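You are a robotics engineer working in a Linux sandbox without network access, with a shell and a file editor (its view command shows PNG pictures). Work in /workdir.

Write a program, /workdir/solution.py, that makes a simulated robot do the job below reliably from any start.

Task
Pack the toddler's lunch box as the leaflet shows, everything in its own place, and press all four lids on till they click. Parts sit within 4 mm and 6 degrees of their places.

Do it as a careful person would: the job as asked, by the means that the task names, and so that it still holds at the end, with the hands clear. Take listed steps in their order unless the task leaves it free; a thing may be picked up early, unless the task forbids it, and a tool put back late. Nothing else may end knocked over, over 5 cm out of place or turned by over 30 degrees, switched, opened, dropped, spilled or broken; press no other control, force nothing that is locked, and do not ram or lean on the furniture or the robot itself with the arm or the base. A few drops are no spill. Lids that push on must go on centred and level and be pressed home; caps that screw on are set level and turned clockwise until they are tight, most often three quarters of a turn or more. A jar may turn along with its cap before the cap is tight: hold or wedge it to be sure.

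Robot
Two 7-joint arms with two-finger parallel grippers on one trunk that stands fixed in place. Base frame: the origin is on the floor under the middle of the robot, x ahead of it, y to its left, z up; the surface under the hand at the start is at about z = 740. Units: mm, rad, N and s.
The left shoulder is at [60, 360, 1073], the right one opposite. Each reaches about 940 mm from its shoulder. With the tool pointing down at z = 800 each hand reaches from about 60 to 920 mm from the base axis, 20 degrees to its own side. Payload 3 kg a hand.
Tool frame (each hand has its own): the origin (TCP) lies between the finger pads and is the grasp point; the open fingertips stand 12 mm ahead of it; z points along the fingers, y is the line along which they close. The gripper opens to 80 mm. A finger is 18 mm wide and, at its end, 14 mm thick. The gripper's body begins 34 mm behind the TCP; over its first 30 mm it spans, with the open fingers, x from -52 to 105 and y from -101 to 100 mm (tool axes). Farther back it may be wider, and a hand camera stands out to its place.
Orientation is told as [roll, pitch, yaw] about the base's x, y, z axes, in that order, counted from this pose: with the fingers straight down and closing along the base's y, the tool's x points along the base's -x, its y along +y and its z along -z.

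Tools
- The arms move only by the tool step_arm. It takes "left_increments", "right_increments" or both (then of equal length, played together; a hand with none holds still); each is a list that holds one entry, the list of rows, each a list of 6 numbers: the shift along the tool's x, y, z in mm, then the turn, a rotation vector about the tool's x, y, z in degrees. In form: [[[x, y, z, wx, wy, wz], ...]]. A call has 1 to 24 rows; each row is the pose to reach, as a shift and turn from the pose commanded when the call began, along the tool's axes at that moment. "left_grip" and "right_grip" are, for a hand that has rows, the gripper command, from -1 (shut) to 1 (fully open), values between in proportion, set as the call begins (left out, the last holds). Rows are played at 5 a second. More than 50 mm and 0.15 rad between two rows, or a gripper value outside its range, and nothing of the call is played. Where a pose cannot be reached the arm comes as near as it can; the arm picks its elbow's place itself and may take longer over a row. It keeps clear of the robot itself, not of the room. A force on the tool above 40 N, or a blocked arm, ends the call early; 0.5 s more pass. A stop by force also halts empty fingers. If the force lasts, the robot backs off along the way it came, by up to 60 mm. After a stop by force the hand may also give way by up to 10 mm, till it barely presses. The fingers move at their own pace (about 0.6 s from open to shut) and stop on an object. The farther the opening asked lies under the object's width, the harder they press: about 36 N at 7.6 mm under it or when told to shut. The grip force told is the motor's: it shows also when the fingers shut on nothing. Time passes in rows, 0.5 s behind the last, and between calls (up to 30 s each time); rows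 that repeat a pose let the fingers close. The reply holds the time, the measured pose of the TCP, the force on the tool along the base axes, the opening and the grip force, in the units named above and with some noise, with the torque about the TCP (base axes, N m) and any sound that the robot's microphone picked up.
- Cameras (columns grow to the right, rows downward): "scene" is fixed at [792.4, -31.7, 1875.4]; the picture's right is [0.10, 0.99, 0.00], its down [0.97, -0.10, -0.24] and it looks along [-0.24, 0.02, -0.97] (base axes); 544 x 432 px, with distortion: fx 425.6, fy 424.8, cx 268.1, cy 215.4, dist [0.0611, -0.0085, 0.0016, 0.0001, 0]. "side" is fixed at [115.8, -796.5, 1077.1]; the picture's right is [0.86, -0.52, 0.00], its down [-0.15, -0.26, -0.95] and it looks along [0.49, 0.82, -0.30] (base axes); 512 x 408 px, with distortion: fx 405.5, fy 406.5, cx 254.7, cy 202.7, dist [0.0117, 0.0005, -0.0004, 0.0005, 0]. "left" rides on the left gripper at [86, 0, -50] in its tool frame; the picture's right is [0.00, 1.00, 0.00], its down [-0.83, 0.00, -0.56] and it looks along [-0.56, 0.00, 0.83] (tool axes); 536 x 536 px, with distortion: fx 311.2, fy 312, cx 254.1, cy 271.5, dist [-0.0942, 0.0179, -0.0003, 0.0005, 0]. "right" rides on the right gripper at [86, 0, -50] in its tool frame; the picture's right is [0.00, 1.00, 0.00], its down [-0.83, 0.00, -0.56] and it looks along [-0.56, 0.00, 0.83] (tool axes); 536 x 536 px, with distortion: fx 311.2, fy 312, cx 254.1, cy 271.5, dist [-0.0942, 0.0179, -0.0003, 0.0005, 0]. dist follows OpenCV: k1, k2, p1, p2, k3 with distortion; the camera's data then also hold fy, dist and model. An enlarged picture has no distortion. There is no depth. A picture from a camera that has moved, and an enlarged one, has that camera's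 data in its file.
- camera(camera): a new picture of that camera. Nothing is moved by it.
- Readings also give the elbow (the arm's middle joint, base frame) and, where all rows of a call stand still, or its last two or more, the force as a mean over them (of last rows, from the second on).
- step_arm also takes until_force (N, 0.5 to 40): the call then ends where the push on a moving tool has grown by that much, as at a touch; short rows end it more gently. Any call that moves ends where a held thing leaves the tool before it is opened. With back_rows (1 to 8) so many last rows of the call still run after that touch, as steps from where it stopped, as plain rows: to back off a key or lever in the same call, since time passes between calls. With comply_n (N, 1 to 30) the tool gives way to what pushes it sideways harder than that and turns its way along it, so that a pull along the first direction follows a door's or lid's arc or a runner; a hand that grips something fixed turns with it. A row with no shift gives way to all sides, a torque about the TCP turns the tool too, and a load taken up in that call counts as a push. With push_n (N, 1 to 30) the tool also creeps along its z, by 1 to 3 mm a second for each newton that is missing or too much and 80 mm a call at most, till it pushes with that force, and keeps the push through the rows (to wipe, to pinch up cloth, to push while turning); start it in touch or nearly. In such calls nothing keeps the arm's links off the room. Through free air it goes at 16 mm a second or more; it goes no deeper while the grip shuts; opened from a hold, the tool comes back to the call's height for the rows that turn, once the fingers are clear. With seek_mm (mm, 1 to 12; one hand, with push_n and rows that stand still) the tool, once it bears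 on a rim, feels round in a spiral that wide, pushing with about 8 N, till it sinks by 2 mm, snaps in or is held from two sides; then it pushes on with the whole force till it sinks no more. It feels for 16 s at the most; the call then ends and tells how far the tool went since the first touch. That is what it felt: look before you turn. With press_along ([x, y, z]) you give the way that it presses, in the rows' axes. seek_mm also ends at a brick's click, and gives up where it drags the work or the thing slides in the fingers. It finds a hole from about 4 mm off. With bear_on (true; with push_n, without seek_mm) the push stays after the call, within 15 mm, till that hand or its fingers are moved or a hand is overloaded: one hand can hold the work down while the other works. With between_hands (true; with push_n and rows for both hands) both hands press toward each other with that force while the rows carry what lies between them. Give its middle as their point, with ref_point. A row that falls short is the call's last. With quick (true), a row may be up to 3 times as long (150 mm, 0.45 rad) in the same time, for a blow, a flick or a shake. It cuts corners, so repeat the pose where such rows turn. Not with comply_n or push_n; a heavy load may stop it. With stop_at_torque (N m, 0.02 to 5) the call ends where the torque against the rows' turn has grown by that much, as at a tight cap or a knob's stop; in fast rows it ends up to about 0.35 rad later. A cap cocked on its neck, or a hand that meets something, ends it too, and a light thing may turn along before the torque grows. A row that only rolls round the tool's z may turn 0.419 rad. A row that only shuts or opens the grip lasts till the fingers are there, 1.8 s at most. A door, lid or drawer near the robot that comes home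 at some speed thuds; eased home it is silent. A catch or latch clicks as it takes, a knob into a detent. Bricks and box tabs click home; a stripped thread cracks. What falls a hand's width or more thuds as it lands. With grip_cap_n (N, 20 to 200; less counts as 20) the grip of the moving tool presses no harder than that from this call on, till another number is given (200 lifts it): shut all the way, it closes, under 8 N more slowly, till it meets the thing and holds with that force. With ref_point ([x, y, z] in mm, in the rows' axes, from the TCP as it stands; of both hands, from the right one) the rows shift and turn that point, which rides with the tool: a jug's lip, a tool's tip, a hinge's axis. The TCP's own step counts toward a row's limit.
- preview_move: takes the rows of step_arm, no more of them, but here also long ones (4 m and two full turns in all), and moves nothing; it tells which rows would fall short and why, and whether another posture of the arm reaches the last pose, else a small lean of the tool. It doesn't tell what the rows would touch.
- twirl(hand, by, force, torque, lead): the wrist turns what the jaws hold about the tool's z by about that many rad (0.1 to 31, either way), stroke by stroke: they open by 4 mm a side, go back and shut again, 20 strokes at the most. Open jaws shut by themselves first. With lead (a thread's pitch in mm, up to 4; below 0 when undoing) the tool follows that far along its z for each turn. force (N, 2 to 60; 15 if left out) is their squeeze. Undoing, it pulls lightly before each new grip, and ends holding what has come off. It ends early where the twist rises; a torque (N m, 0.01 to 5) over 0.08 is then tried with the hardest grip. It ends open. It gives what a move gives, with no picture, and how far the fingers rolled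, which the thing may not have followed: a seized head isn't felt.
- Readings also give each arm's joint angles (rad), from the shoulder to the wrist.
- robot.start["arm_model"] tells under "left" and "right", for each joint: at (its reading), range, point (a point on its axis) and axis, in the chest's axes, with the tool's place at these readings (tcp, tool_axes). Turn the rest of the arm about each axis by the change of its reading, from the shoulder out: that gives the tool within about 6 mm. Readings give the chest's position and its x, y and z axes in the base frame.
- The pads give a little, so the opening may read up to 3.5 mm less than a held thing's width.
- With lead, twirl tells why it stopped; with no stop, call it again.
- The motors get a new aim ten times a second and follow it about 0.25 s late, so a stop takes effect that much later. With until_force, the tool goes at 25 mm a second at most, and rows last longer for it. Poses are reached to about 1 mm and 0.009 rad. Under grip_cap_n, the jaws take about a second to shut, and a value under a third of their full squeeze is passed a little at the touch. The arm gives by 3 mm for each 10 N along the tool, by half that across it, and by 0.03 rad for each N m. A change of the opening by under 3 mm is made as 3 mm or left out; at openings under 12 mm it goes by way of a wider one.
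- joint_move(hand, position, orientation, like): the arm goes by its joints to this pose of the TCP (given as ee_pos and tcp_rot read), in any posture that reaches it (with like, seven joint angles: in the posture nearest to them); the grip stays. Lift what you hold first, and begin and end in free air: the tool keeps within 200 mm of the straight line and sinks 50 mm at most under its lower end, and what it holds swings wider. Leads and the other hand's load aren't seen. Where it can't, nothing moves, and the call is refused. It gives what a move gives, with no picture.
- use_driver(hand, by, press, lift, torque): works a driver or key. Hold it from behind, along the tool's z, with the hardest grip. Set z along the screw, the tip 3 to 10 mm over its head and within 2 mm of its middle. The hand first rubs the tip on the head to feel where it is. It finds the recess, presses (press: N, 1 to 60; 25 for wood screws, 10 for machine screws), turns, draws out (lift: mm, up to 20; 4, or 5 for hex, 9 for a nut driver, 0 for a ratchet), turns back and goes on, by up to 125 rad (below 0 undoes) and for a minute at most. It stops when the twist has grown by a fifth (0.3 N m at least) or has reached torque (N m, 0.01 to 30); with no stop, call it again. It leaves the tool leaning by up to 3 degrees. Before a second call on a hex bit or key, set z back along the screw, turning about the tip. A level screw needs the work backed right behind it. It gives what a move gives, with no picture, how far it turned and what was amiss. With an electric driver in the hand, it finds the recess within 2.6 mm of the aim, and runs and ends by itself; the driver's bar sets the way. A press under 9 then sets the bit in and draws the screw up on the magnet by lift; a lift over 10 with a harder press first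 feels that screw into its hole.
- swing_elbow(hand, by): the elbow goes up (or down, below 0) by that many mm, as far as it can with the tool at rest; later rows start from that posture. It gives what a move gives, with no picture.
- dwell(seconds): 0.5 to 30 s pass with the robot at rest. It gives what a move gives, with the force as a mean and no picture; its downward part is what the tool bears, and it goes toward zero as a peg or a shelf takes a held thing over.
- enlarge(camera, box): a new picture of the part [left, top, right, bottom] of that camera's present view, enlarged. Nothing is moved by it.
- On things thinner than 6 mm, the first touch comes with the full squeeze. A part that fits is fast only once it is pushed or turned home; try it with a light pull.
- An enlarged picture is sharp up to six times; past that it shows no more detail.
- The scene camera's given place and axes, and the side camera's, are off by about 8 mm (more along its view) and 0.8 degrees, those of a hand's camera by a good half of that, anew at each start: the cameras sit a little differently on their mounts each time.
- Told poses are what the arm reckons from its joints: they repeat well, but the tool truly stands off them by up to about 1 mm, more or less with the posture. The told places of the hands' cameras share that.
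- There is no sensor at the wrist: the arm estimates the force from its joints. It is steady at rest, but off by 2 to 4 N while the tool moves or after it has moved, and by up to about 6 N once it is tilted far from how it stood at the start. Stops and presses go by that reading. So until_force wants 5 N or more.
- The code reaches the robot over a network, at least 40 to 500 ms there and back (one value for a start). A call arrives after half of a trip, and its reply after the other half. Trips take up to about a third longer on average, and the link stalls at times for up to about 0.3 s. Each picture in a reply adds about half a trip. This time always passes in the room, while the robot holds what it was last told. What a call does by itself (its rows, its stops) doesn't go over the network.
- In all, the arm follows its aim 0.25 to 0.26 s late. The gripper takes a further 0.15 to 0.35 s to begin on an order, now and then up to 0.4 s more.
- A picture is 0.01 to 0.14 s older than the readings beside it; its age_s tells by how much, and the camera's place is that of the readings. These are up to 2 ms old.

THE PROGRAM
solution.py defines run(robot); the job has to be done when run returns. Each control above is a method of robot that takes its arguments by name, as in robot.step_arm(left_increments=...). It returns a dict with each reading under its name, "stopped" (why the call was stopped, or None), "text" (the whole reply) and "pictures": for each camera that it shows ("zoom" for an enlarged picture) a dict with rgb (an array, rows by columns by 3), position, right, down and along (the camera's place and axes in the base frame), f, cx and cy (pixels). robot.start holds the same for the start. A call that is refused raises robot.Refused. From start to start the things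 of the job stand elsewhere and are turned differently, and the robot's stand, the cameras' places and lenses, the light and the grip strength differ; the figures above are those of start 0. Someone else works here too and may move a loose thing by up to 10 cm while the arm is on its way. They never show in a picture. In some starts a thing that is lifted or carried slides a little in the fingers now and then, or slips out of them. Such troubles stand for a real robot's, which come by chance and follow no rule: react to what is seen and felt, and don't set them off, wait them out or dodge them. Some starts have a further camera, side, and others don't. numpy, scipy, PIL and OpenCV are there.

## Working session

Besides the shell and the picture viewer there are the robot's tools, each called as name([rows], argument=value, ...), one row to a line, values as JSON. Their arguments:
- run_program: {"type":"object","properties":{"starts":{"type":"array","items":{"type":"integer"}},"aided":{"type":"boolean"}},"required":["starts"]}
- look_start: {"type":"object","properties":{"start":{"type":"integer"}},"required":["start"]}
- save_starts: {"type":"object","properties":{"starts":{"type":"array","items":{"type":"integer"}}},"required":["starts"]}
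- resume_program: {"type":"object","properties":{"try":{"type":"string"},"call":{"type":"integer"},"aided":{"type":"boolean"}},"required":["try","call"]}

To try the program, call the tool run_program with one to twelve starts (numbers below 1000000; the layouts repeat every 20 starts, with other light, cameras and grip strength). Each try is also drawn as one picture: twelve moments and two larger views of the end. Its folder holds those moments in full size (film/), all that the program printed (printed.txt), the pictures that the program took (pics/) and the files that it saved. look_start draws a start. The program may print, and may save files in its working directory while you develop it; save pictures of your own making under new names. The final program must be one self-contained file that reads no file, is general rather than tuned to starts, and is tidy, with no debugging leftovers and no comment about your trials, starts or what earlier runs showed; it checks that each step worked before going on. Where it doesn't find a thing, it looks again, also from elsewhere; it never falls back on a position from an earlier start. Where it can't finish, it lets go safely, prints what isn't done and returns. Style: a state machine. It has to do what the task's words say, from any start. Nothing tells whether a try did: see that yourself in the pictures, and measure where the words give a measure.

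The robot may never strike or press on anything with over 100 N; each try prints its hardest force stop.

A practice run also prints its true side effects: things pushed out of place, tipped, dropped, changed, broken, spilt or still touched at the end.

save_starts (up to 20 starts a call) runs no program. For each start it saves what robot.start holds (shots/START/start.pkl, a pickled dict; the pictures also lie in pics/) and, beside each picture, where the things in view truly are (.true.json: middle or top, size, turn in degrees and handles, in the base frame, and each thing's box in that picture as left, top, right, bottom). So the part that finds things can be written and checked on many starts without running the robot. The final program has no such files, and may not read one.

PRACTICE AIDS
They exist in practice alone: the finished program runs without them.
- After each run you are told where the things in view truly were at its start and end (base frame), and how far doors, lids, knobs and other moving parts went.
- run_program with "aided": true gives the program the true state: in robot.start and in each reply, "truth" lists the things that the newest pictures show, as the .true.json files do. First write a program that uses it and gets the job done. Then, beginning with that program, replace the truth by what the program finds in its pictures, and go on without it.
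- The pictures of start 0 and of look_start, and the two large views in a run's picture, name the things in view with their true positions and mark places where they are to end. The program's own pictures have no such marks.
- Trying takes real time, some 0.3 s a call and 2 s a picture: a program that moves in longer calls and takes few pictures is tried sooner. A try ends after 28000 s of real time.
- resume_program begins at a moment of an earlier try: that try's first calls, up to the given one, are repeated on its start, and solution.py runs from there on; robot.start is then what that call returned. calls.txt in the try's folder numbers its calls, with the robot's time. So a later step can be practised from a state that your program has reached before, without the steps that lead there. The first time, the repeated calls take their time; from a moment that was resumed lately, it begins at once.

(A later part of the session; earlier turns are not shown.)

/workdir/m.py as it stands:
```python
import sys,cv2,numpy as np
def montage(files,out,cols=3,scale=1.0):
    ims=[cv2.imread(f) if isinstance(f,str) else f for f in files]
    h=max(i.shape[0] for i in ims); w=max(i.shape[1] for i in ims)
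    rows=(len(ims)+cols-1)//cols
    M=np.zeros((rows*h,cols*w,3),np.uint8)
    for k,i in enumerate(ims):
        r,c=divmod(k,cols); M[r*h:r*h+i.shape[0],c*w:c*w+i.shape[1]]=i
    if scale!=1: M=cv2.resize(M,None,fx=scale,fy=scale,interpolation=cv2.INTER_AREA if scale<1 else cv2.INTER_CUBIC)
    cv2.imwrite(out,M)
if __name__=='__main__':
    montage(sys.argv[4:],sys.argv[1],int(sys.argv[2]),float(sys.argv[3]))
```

View /workdir/a.png

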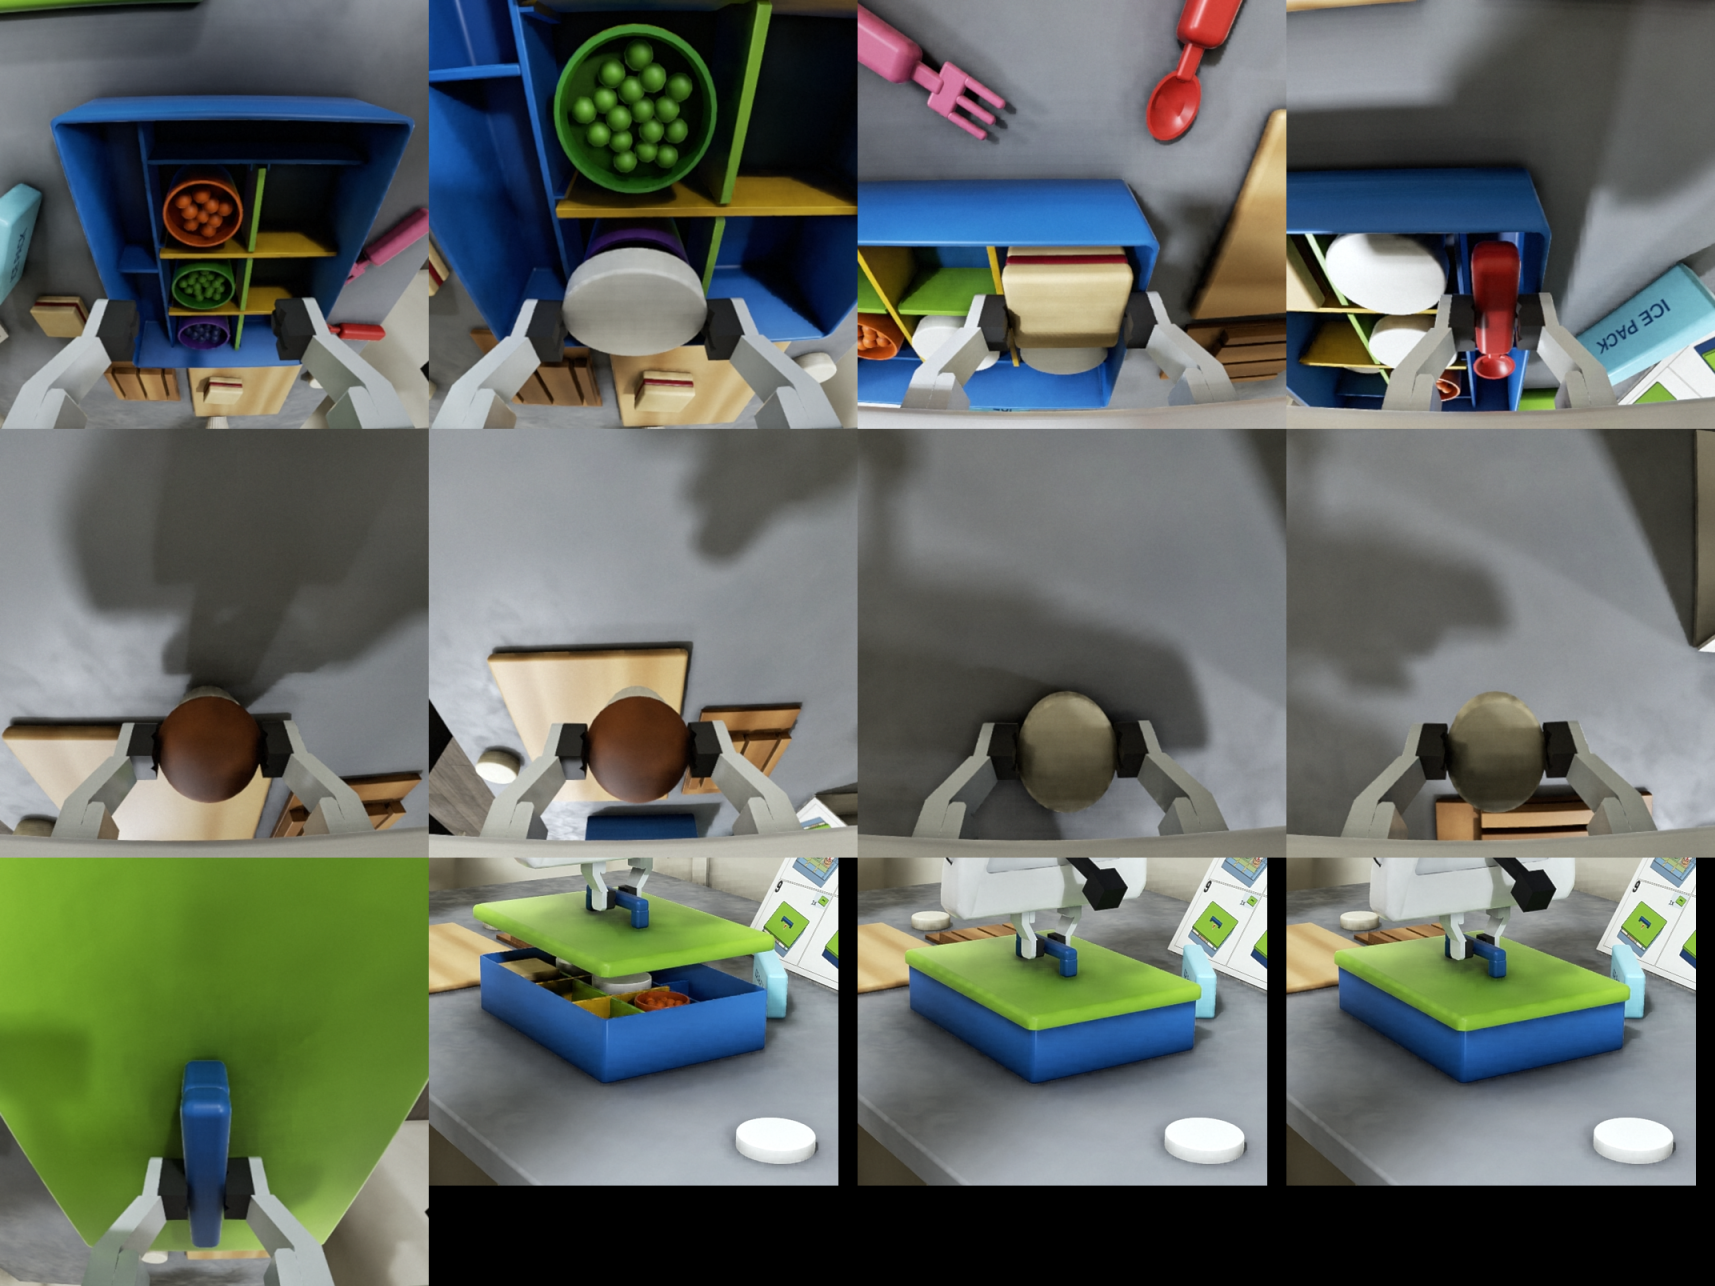

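```bash
cd /workdir; mkdir -p src; cat > src/a_core.py <<'E'
"""Packs a toddler's lunch box as its leaflet shows, with two arms and their hand cameras.

The program is a state machine (class Packer). It calibrates both hand cameras on the box,
surveys the table, and takes each part through find, plan, grasp, carry, set, press and check.
Poses are 4 x 4 matrices in the base frame; lengths are in mm, angles in rad, forces in N.
"""
from dataclasses import dataclass, field

import cv2
import numpy as np
from scipy.optimize import least_squares
from scipy.spatial.transform import Rotation

TABLE = 740.0
DEG = np.pi / 180
UP = np.array([0.0, 0.0, 1.0])


# ----------------------------------------------------------------------------- geometry

def turn(vector):
    """Rotation matrix of a rotation vector."""
    return cv2.Rodrigues(np.asarray(vector, float))[0]


def turn_vector(matrix):
    return Rotation.from_matrix(matrix).as_rotvec()


def pose(position=(0, 0, 0), rotation=None):
    result = np.eye(4)
    result[:3, 3] = position
    if rotation is not None:
        result[:3, :3] = rotation
    return result


def level(x, y, z, yaw=0.0):
    return pose((x, y, z), turn((0, 0, yaw)))


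def inverse(frame):
    return pose(-frame[:3, :3].T @ frame[:3, 3], frame[:3, :3].T)


def apply(frame, points):
    return np.asarray(points, float) @ frame[:3, :3].T + frame[:3, 3]


def shifted(frame, shift):
    return pose(frame[:3, 3] + shift, frame[:3, :3])


def raised_to(frame, height):
    return shifted(frame, UP * (height - frame[2, 3]))


def unit(vector):
    return vector / (np.linalg.norm(vector, axis=-1, keepdims=True) + 1e-12)


def wrap(angle, period=2 * np.pi):
    return (angle + period / 2) % period - period / 2


def lean_of(axis):
    """The horizontal rotation vector that takes the vertical to this axis."""
    across = np.array([-axis[1], axis[0], 0.0])
    return unit(across) * np.arctan2(np.linalg.norm(across), axis[2])


def tilt_of(frame):
    return np.arccos(np.clip(frame[2, 2], -1, 1))


def yaw_of(frame):
    upright = turn(-lean_of(frame[:3, 2])) @ frame[:3, :3]
    return np.arctan2(upright[1, 0], upright[0, 0])


def gap(first, second):
    """Horizontal distance between two poses."""
    return np.linalg.norm(first[:2, 3] - second[:2, 3])


DOWN = pose(rotation=np.diag([-1.0, 1.0, -1.0]))


def tool(position, yaw, lean=(0, 0, 0)):
    """Tool pose with the fingers down, turned by yaw and then leant by a rotation vector."""
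    return pose(position, turn(lean) @ turn((0, 0, yaw))) @ DOWN


# ----------------------------------------------------------------------------- arms

class Fault(Exception):
    """A step did not work; the state machine decides what follows."""


class Arm:
    """One arm: what it can reach, its straight moves and its gripper."""

    HAND, WRIST, SPAN = 207.0, 88.0, 712.0

    def __init__(self, robot, name, readings):
        self.robot, self.name, self.readings = robot, name, readings
        self.side = 1 if name == "left" else -1
        self.shoulder = np.array([60.0, 360.0 * self.side, 1073.0])
        self.home = tool((380, 440 * self.side, 1060), 0)
        self.mount = np.zeros(6)

    def read(self, key):
        return self.readings[f"{self.name}_{key}"]

    @property
    def pose(self):
        rotation = Rotation.from_euler("xyz", self.read("tcp_rot")).as_matrix()
        return pose(self.read("ee_pos"), rotation) @ DOWN

    def bearing(self, position):
        offset = position - self.shoulder
        return np.arctan2(offset[1], offset[0])

    def twist(self, frame):
        """The hand's turn from the middle of the last joint's range."""
        return wrap(yaw_of(frame @ DOWN) - self.bearing(frame[:3, 3]) + self.side * 45 * DEG)

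    def reserve(self, frame):
        """How much farther the arm could stretch at this pose."""
        axis = frame[:3, 2]
        offset = frame[:3, 3] - self.HAND * axis - self.shoulder
        along = offset @ axis
        across = np.sqrt(max(offset @ offset - along ** 2, 0))
        return self.SPAN - np.hypot(along, across - self.WRIST)

    def reaches(self, frame):
        return 0 < self.reserve(frame) < 440 and abs(self.twist(frame)) < 152 * DEG

    def line(self, start, end, step):
        """Poses from start to end, turning the way that the last joint allows."""
        ends = []
        for frame in (start, end):
            yaw = self.twist(frame) + self.bearing(frame[:3, 3]) - self.side * 45 * DEG
            ends.append(np.r_[frame[:3, 3], yaw, lean_of(-frame[:3, 2])])
        change = ends[1] - ends[0]
        angle = abs(change[3]) + np.linalg.norm(change[4:])
        count = int(np.ceil(max(np.linalg.norm(change[:3]) / step, angle / 0.135, 1)))
        values = ends[0] + np.arange(1, count + 1)[:, None] / count * change
        return [tool(value[:3], value[3], value[4:]) for value in values]

    def rows(self, frames):
        steps = inverse(self.pose) @ np.array(frames)
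        return [[*map(float, step[:3, 3]), *map(float, turn_vector(step[:3, :3]) / DEG)] for step in steps]

    def call(self, rows, **options):
        reply = self.robot.step_arm(**{f"{self.name}_increments": [rows]}, **options)
        self.readings.update(reply)
        return reply

    def move(self, *goals, step=45.0, **options):
        """Goes through the goals in straight lines; returns why it stopped early, or None."""
        frames, start = [], self.pose
        for goal in goals:
            frames += self.line(start, goal, step)
            start = goal
        frames.append(start)
        for first in range(0, len(frames), 24):
            reply = self.call(self.rows(frames[first:first + 24]), **options)
            if reply["stopped"]:
                return reply["stopped"]
            if "out of reach" in reply["text"] and np.linalg.norm(
                    self.pose[:3, 3] - frames[first:first + 24][-1][:3, 3]) > 3:
                return "out of reach"
        return None

    def grip(self, opening, rows=3):
        """Drives the jaws to this opening with the arm at rest."""
        return self.call([[0.0] * 6] * rows, **{f"{self.name}_grip": float(np.clip(opening / 40 - 1, -1, 1))})
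E
cat > collect.py <<'E'

def run(robot):
    rd=dict(robot.start); arms={n:Arm(robot,n,rd) for n in('left','right')}
    T=robot.start['truth']; log=[]
    def snap(a,tag):
        r=robot.camera(camera=a.name); rd.update(r); log.append((tag,a.name,a.pose.tolist(),a.read('grip_width'),a.read('joint angles')))
    def go(a,g):
        s=a.move(g)
        if s: print('stop',s,g[:3,3].round())
    B=np.array([t for t in T if t['name']=='lunch box'][0]['centre'])
    for a in arms.values(): go(a,a.home)
    robot.camera(camera='scene')
    for a in arms.values():
        for x,y in [(360,430),(360,130),(600,130),(600,430)]:
            go(a,tool((x,y*a.side,1080),0)); snap(a,'survey')
        for yaw,z in [(60,1000),(-20,960),(-105,1000)]:
            yaw*=a.side*DEG
            go(a,tool((B[0]-25*np.cos(yaw),B[1]-25*np.sin(yaw),z),yaw)); snap(a,'calib')
        names=['sandwich square','rice cake','mini muffin','long divider','chunky spoon'] if a.side>0 else ['snack pot lid','purple snack pot','orange snack pot','ice pack','chunky fork']
        for t in T:
            if t['name'] in names:
                c=np.array(t['centre']); 
                for dy,h in [(0,135),(-70,75)][:2 if t['name'] in names[:3] and a.side>0 else 1]:
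                    b=a.bearing(c); p=np.r_[c[:2],c[2]+h]; yaw=b+dy*DEG*a.side
                    if c[0]>B[0]+130 and a.side<0 or t['name']=='long divider': p[2]+=40
                    while a.reserve(tool(p,yaw))<5: p[:2]-=5*np.array([np.cos(b),np.sin(b)]); yaw=b
                    go(a,raised_to(a.pose,max(a.pose[2,3],890))); go(a,tool(p,yaw)); snap(a,t['name'])
        go(a,raised_to(a.pose,950)); go(a,a.home)
    import json; json.dump(dict(log=log,truth=T),open('log.json','w'))
E
cat src/a_core.py collect.py > solution.py
```

```text
(no output)
```

run_program(starts=[26], aided=true)

```text
start 26: the program ran to its end; ended at 106 s after 86 calls; force stops 0; side effects: none; picture: runs/010_start26/film.png
truly, at the start (base frame, mm): lunch box middle [684.0, 46.0, 768.0], turned -90.0 degrees; long divider middle [839.0, 342.0, 764.0], turned -88.0 degrees; short divider middle [767.0, 339.0, 764.0], turned -88.0 degrees; short divider middle [803.0, 341.0, 764.0], turned -88.0 degrees; purple snack pot middle [641.0, -229.0, 759.0], turned -92.0 degrees; green snack pot middle [645.0, -339.0, 759.0], turned 130.0 degrees; orange snack pot middle [717.0, -123.0, 759.0], turned -83.0 degrees; sandwich square middle [641.0, 541.0, 751.0], turned 122.0 degrees; rice cake middle [564.0, 285.0, 758.0], turned 170.0 degrees; sandwich square middle [789.0, 211.0, 751.0], turned 97.0 degrees; rice cake middle [853.0, 78.0, 748.0], turned 104.0 degrees; mini muffin middle [671.0, 187.0, 763.0], turned 171.0 degrees; ice pack middle [847.0, -35.0, 763.0], turned -140.0 degrees; chunky spoon middle [529.0, 155.0, 748.0], turned -38.0 degrees; chunky fork middle [552.0, -28.0, 748.0], turned -106.0 degrees; snack pot lid middle [642.0, -128.0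, 745.0], turned -86.0 degrees
truly, at the end (base frame, mm): lunch box middle [684.0, 46.0, 768.0], turned -90.0 degrees; long divider middle [839.0, 342.0, 764.0], turned -88.0 degrees; short divider middle [767.0, 339.0, 764.0], turned -88.0 degrees; short divider middle [803.0, 341.0, 764.0], turned -88.0 degrees; purple snack pot middle [641.0, -229.0, 759.0], turned -92.0 degrees; green snack pot middle [645.0, -339.0, 759.0], turned 130.0 degrees; orange snack pot middle [717.0, -123.0, 759.0], turned -83.0 degrees; sandwich square middle [641.0, 541.0, 751.0], turned 122.0 degrees; rice cake middle [564.0, 285.0, 758.0], turned 170.0 degrees; sandwich square middle [789.0, 211.0, 751.0], turned 97.0 degrees; rice cake middle [853.0, 78.0, 748.0], turned 104.0 degrees; mini muffin middle [671.0, 187.0, 763.0], turned 171.0 degrees; ice pack middle [847.0, -35.0, 763.0], turned -140.0 degrees; chunky spoon middle [529.0, 155.0, 748.0], turned -38.0 degrees; chunky fork middle [552.0, -28.0, 748.0], turned -106.0 degrees; snack pot lid middle [642.0, -128.0, 745.0], turned -86.0 degrees
```

```bash
cd /workdir; ls runs/010_start26; python3 -c "
from m import *; import glob
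g=sorted(glob.glob('runs/010_start26/pics/*.png'))[4:]; print(len(g))
montage(g,'a.png',7,.53)
"
```

```text
calls.txt
film
film.png
log.json
pics
printed.txt
solution.py
32
```

View /workdir/a.png

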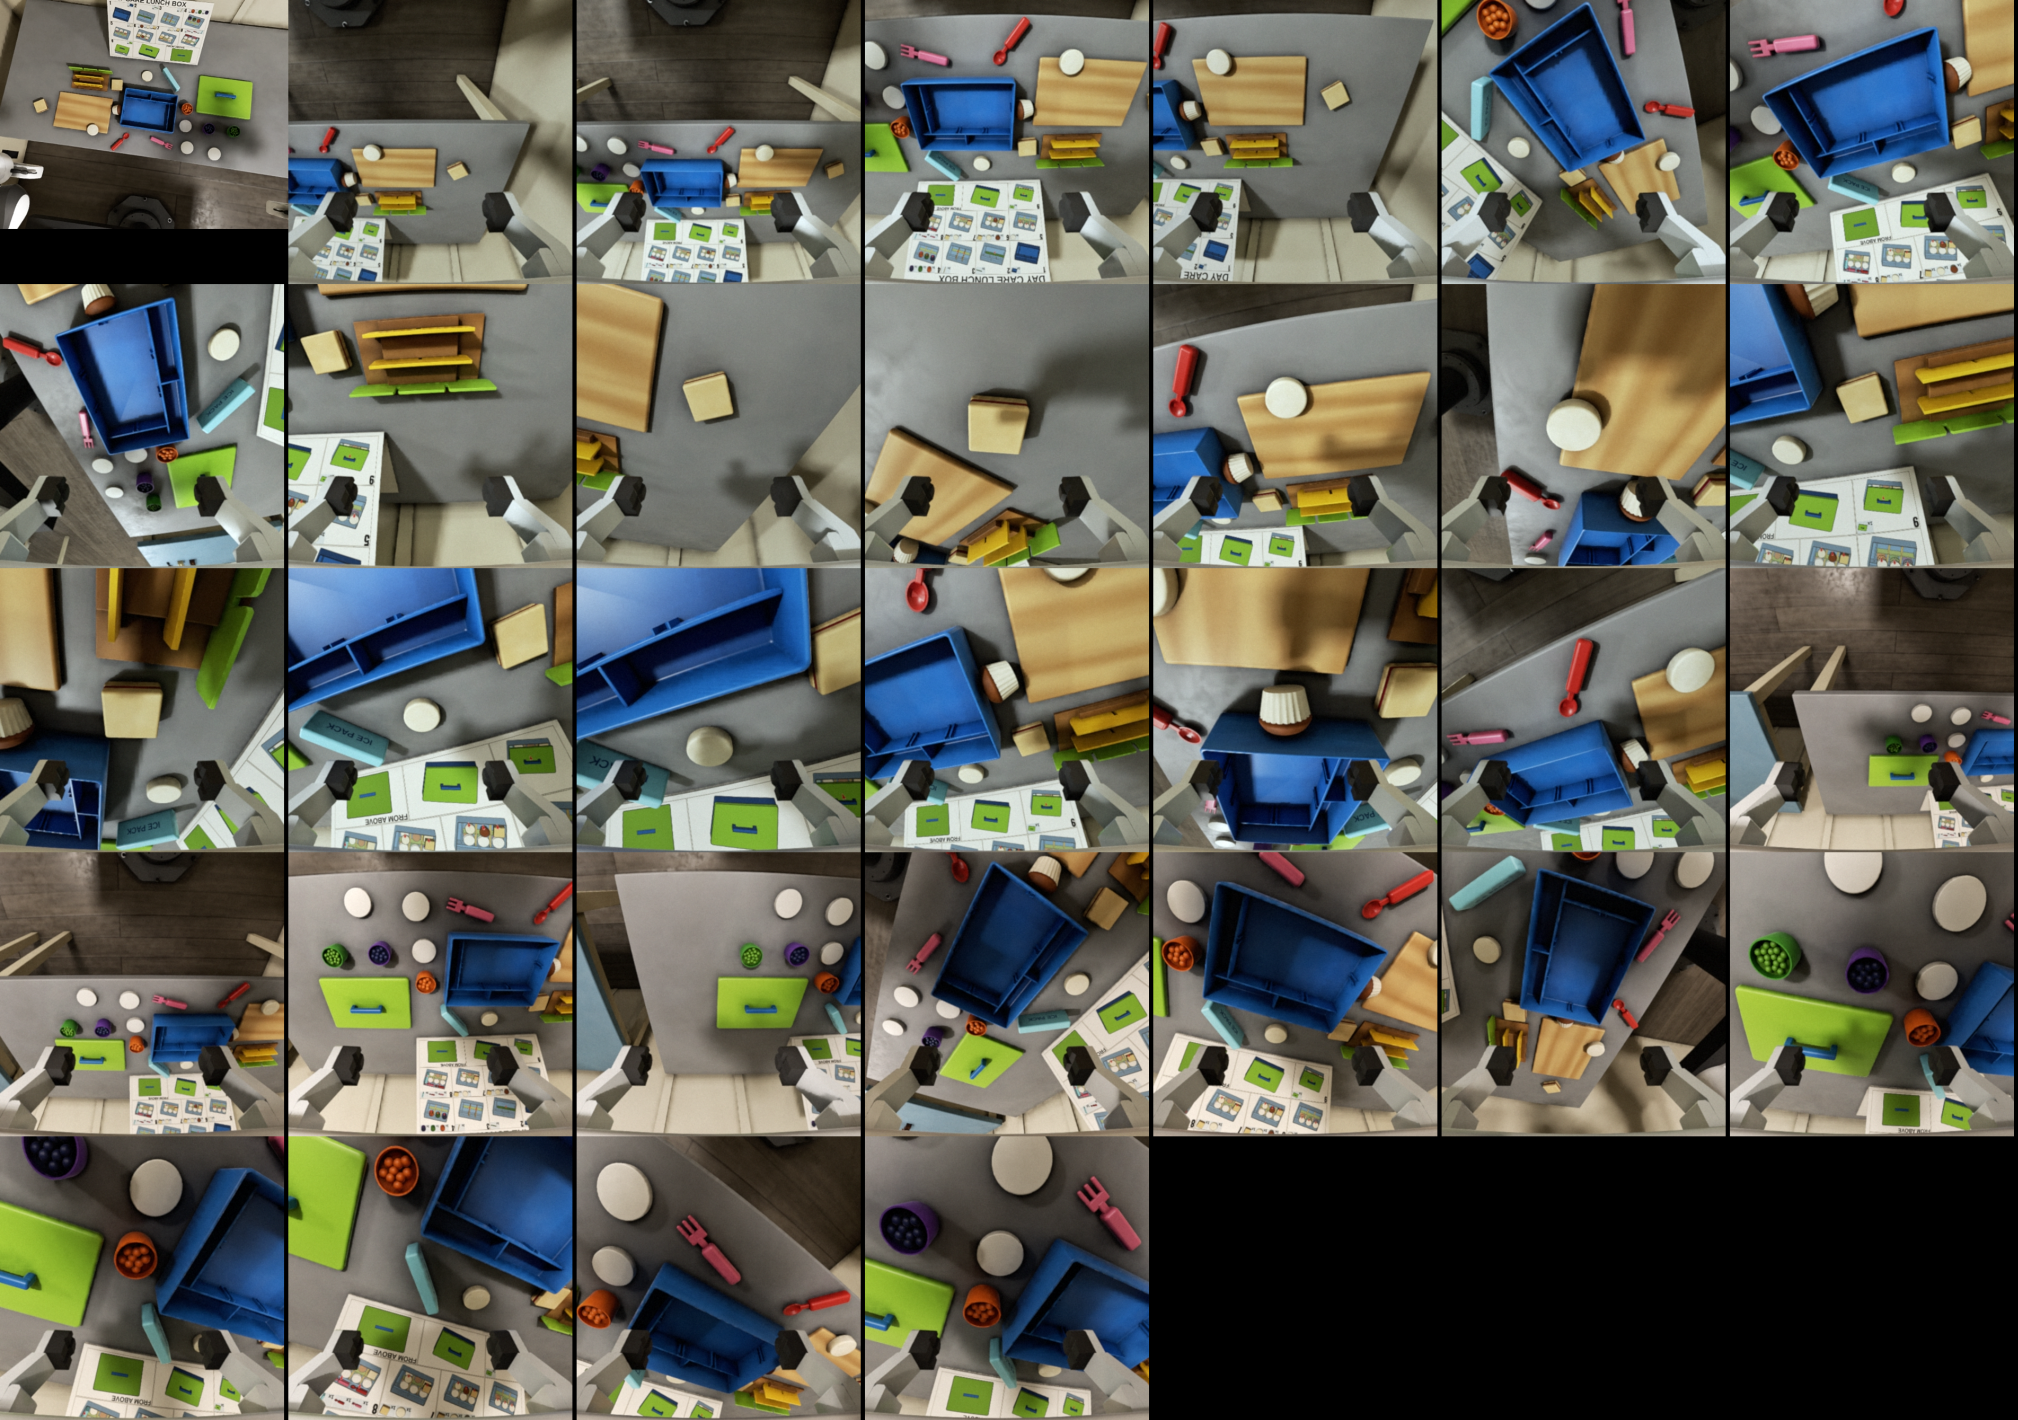

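```bash
cd /workdir; sed -i 's/for x,y in \[(360,430),(360,130),(600,130),(600,430)\]:/for x,y in [(B[0]-110,420),(B[0]-110,140),(B[0]+70,140),(B[0]+70,420)]:/' collect.py; cat src/a_core.py collect.py > solution.py
```

```text
(no output)
```

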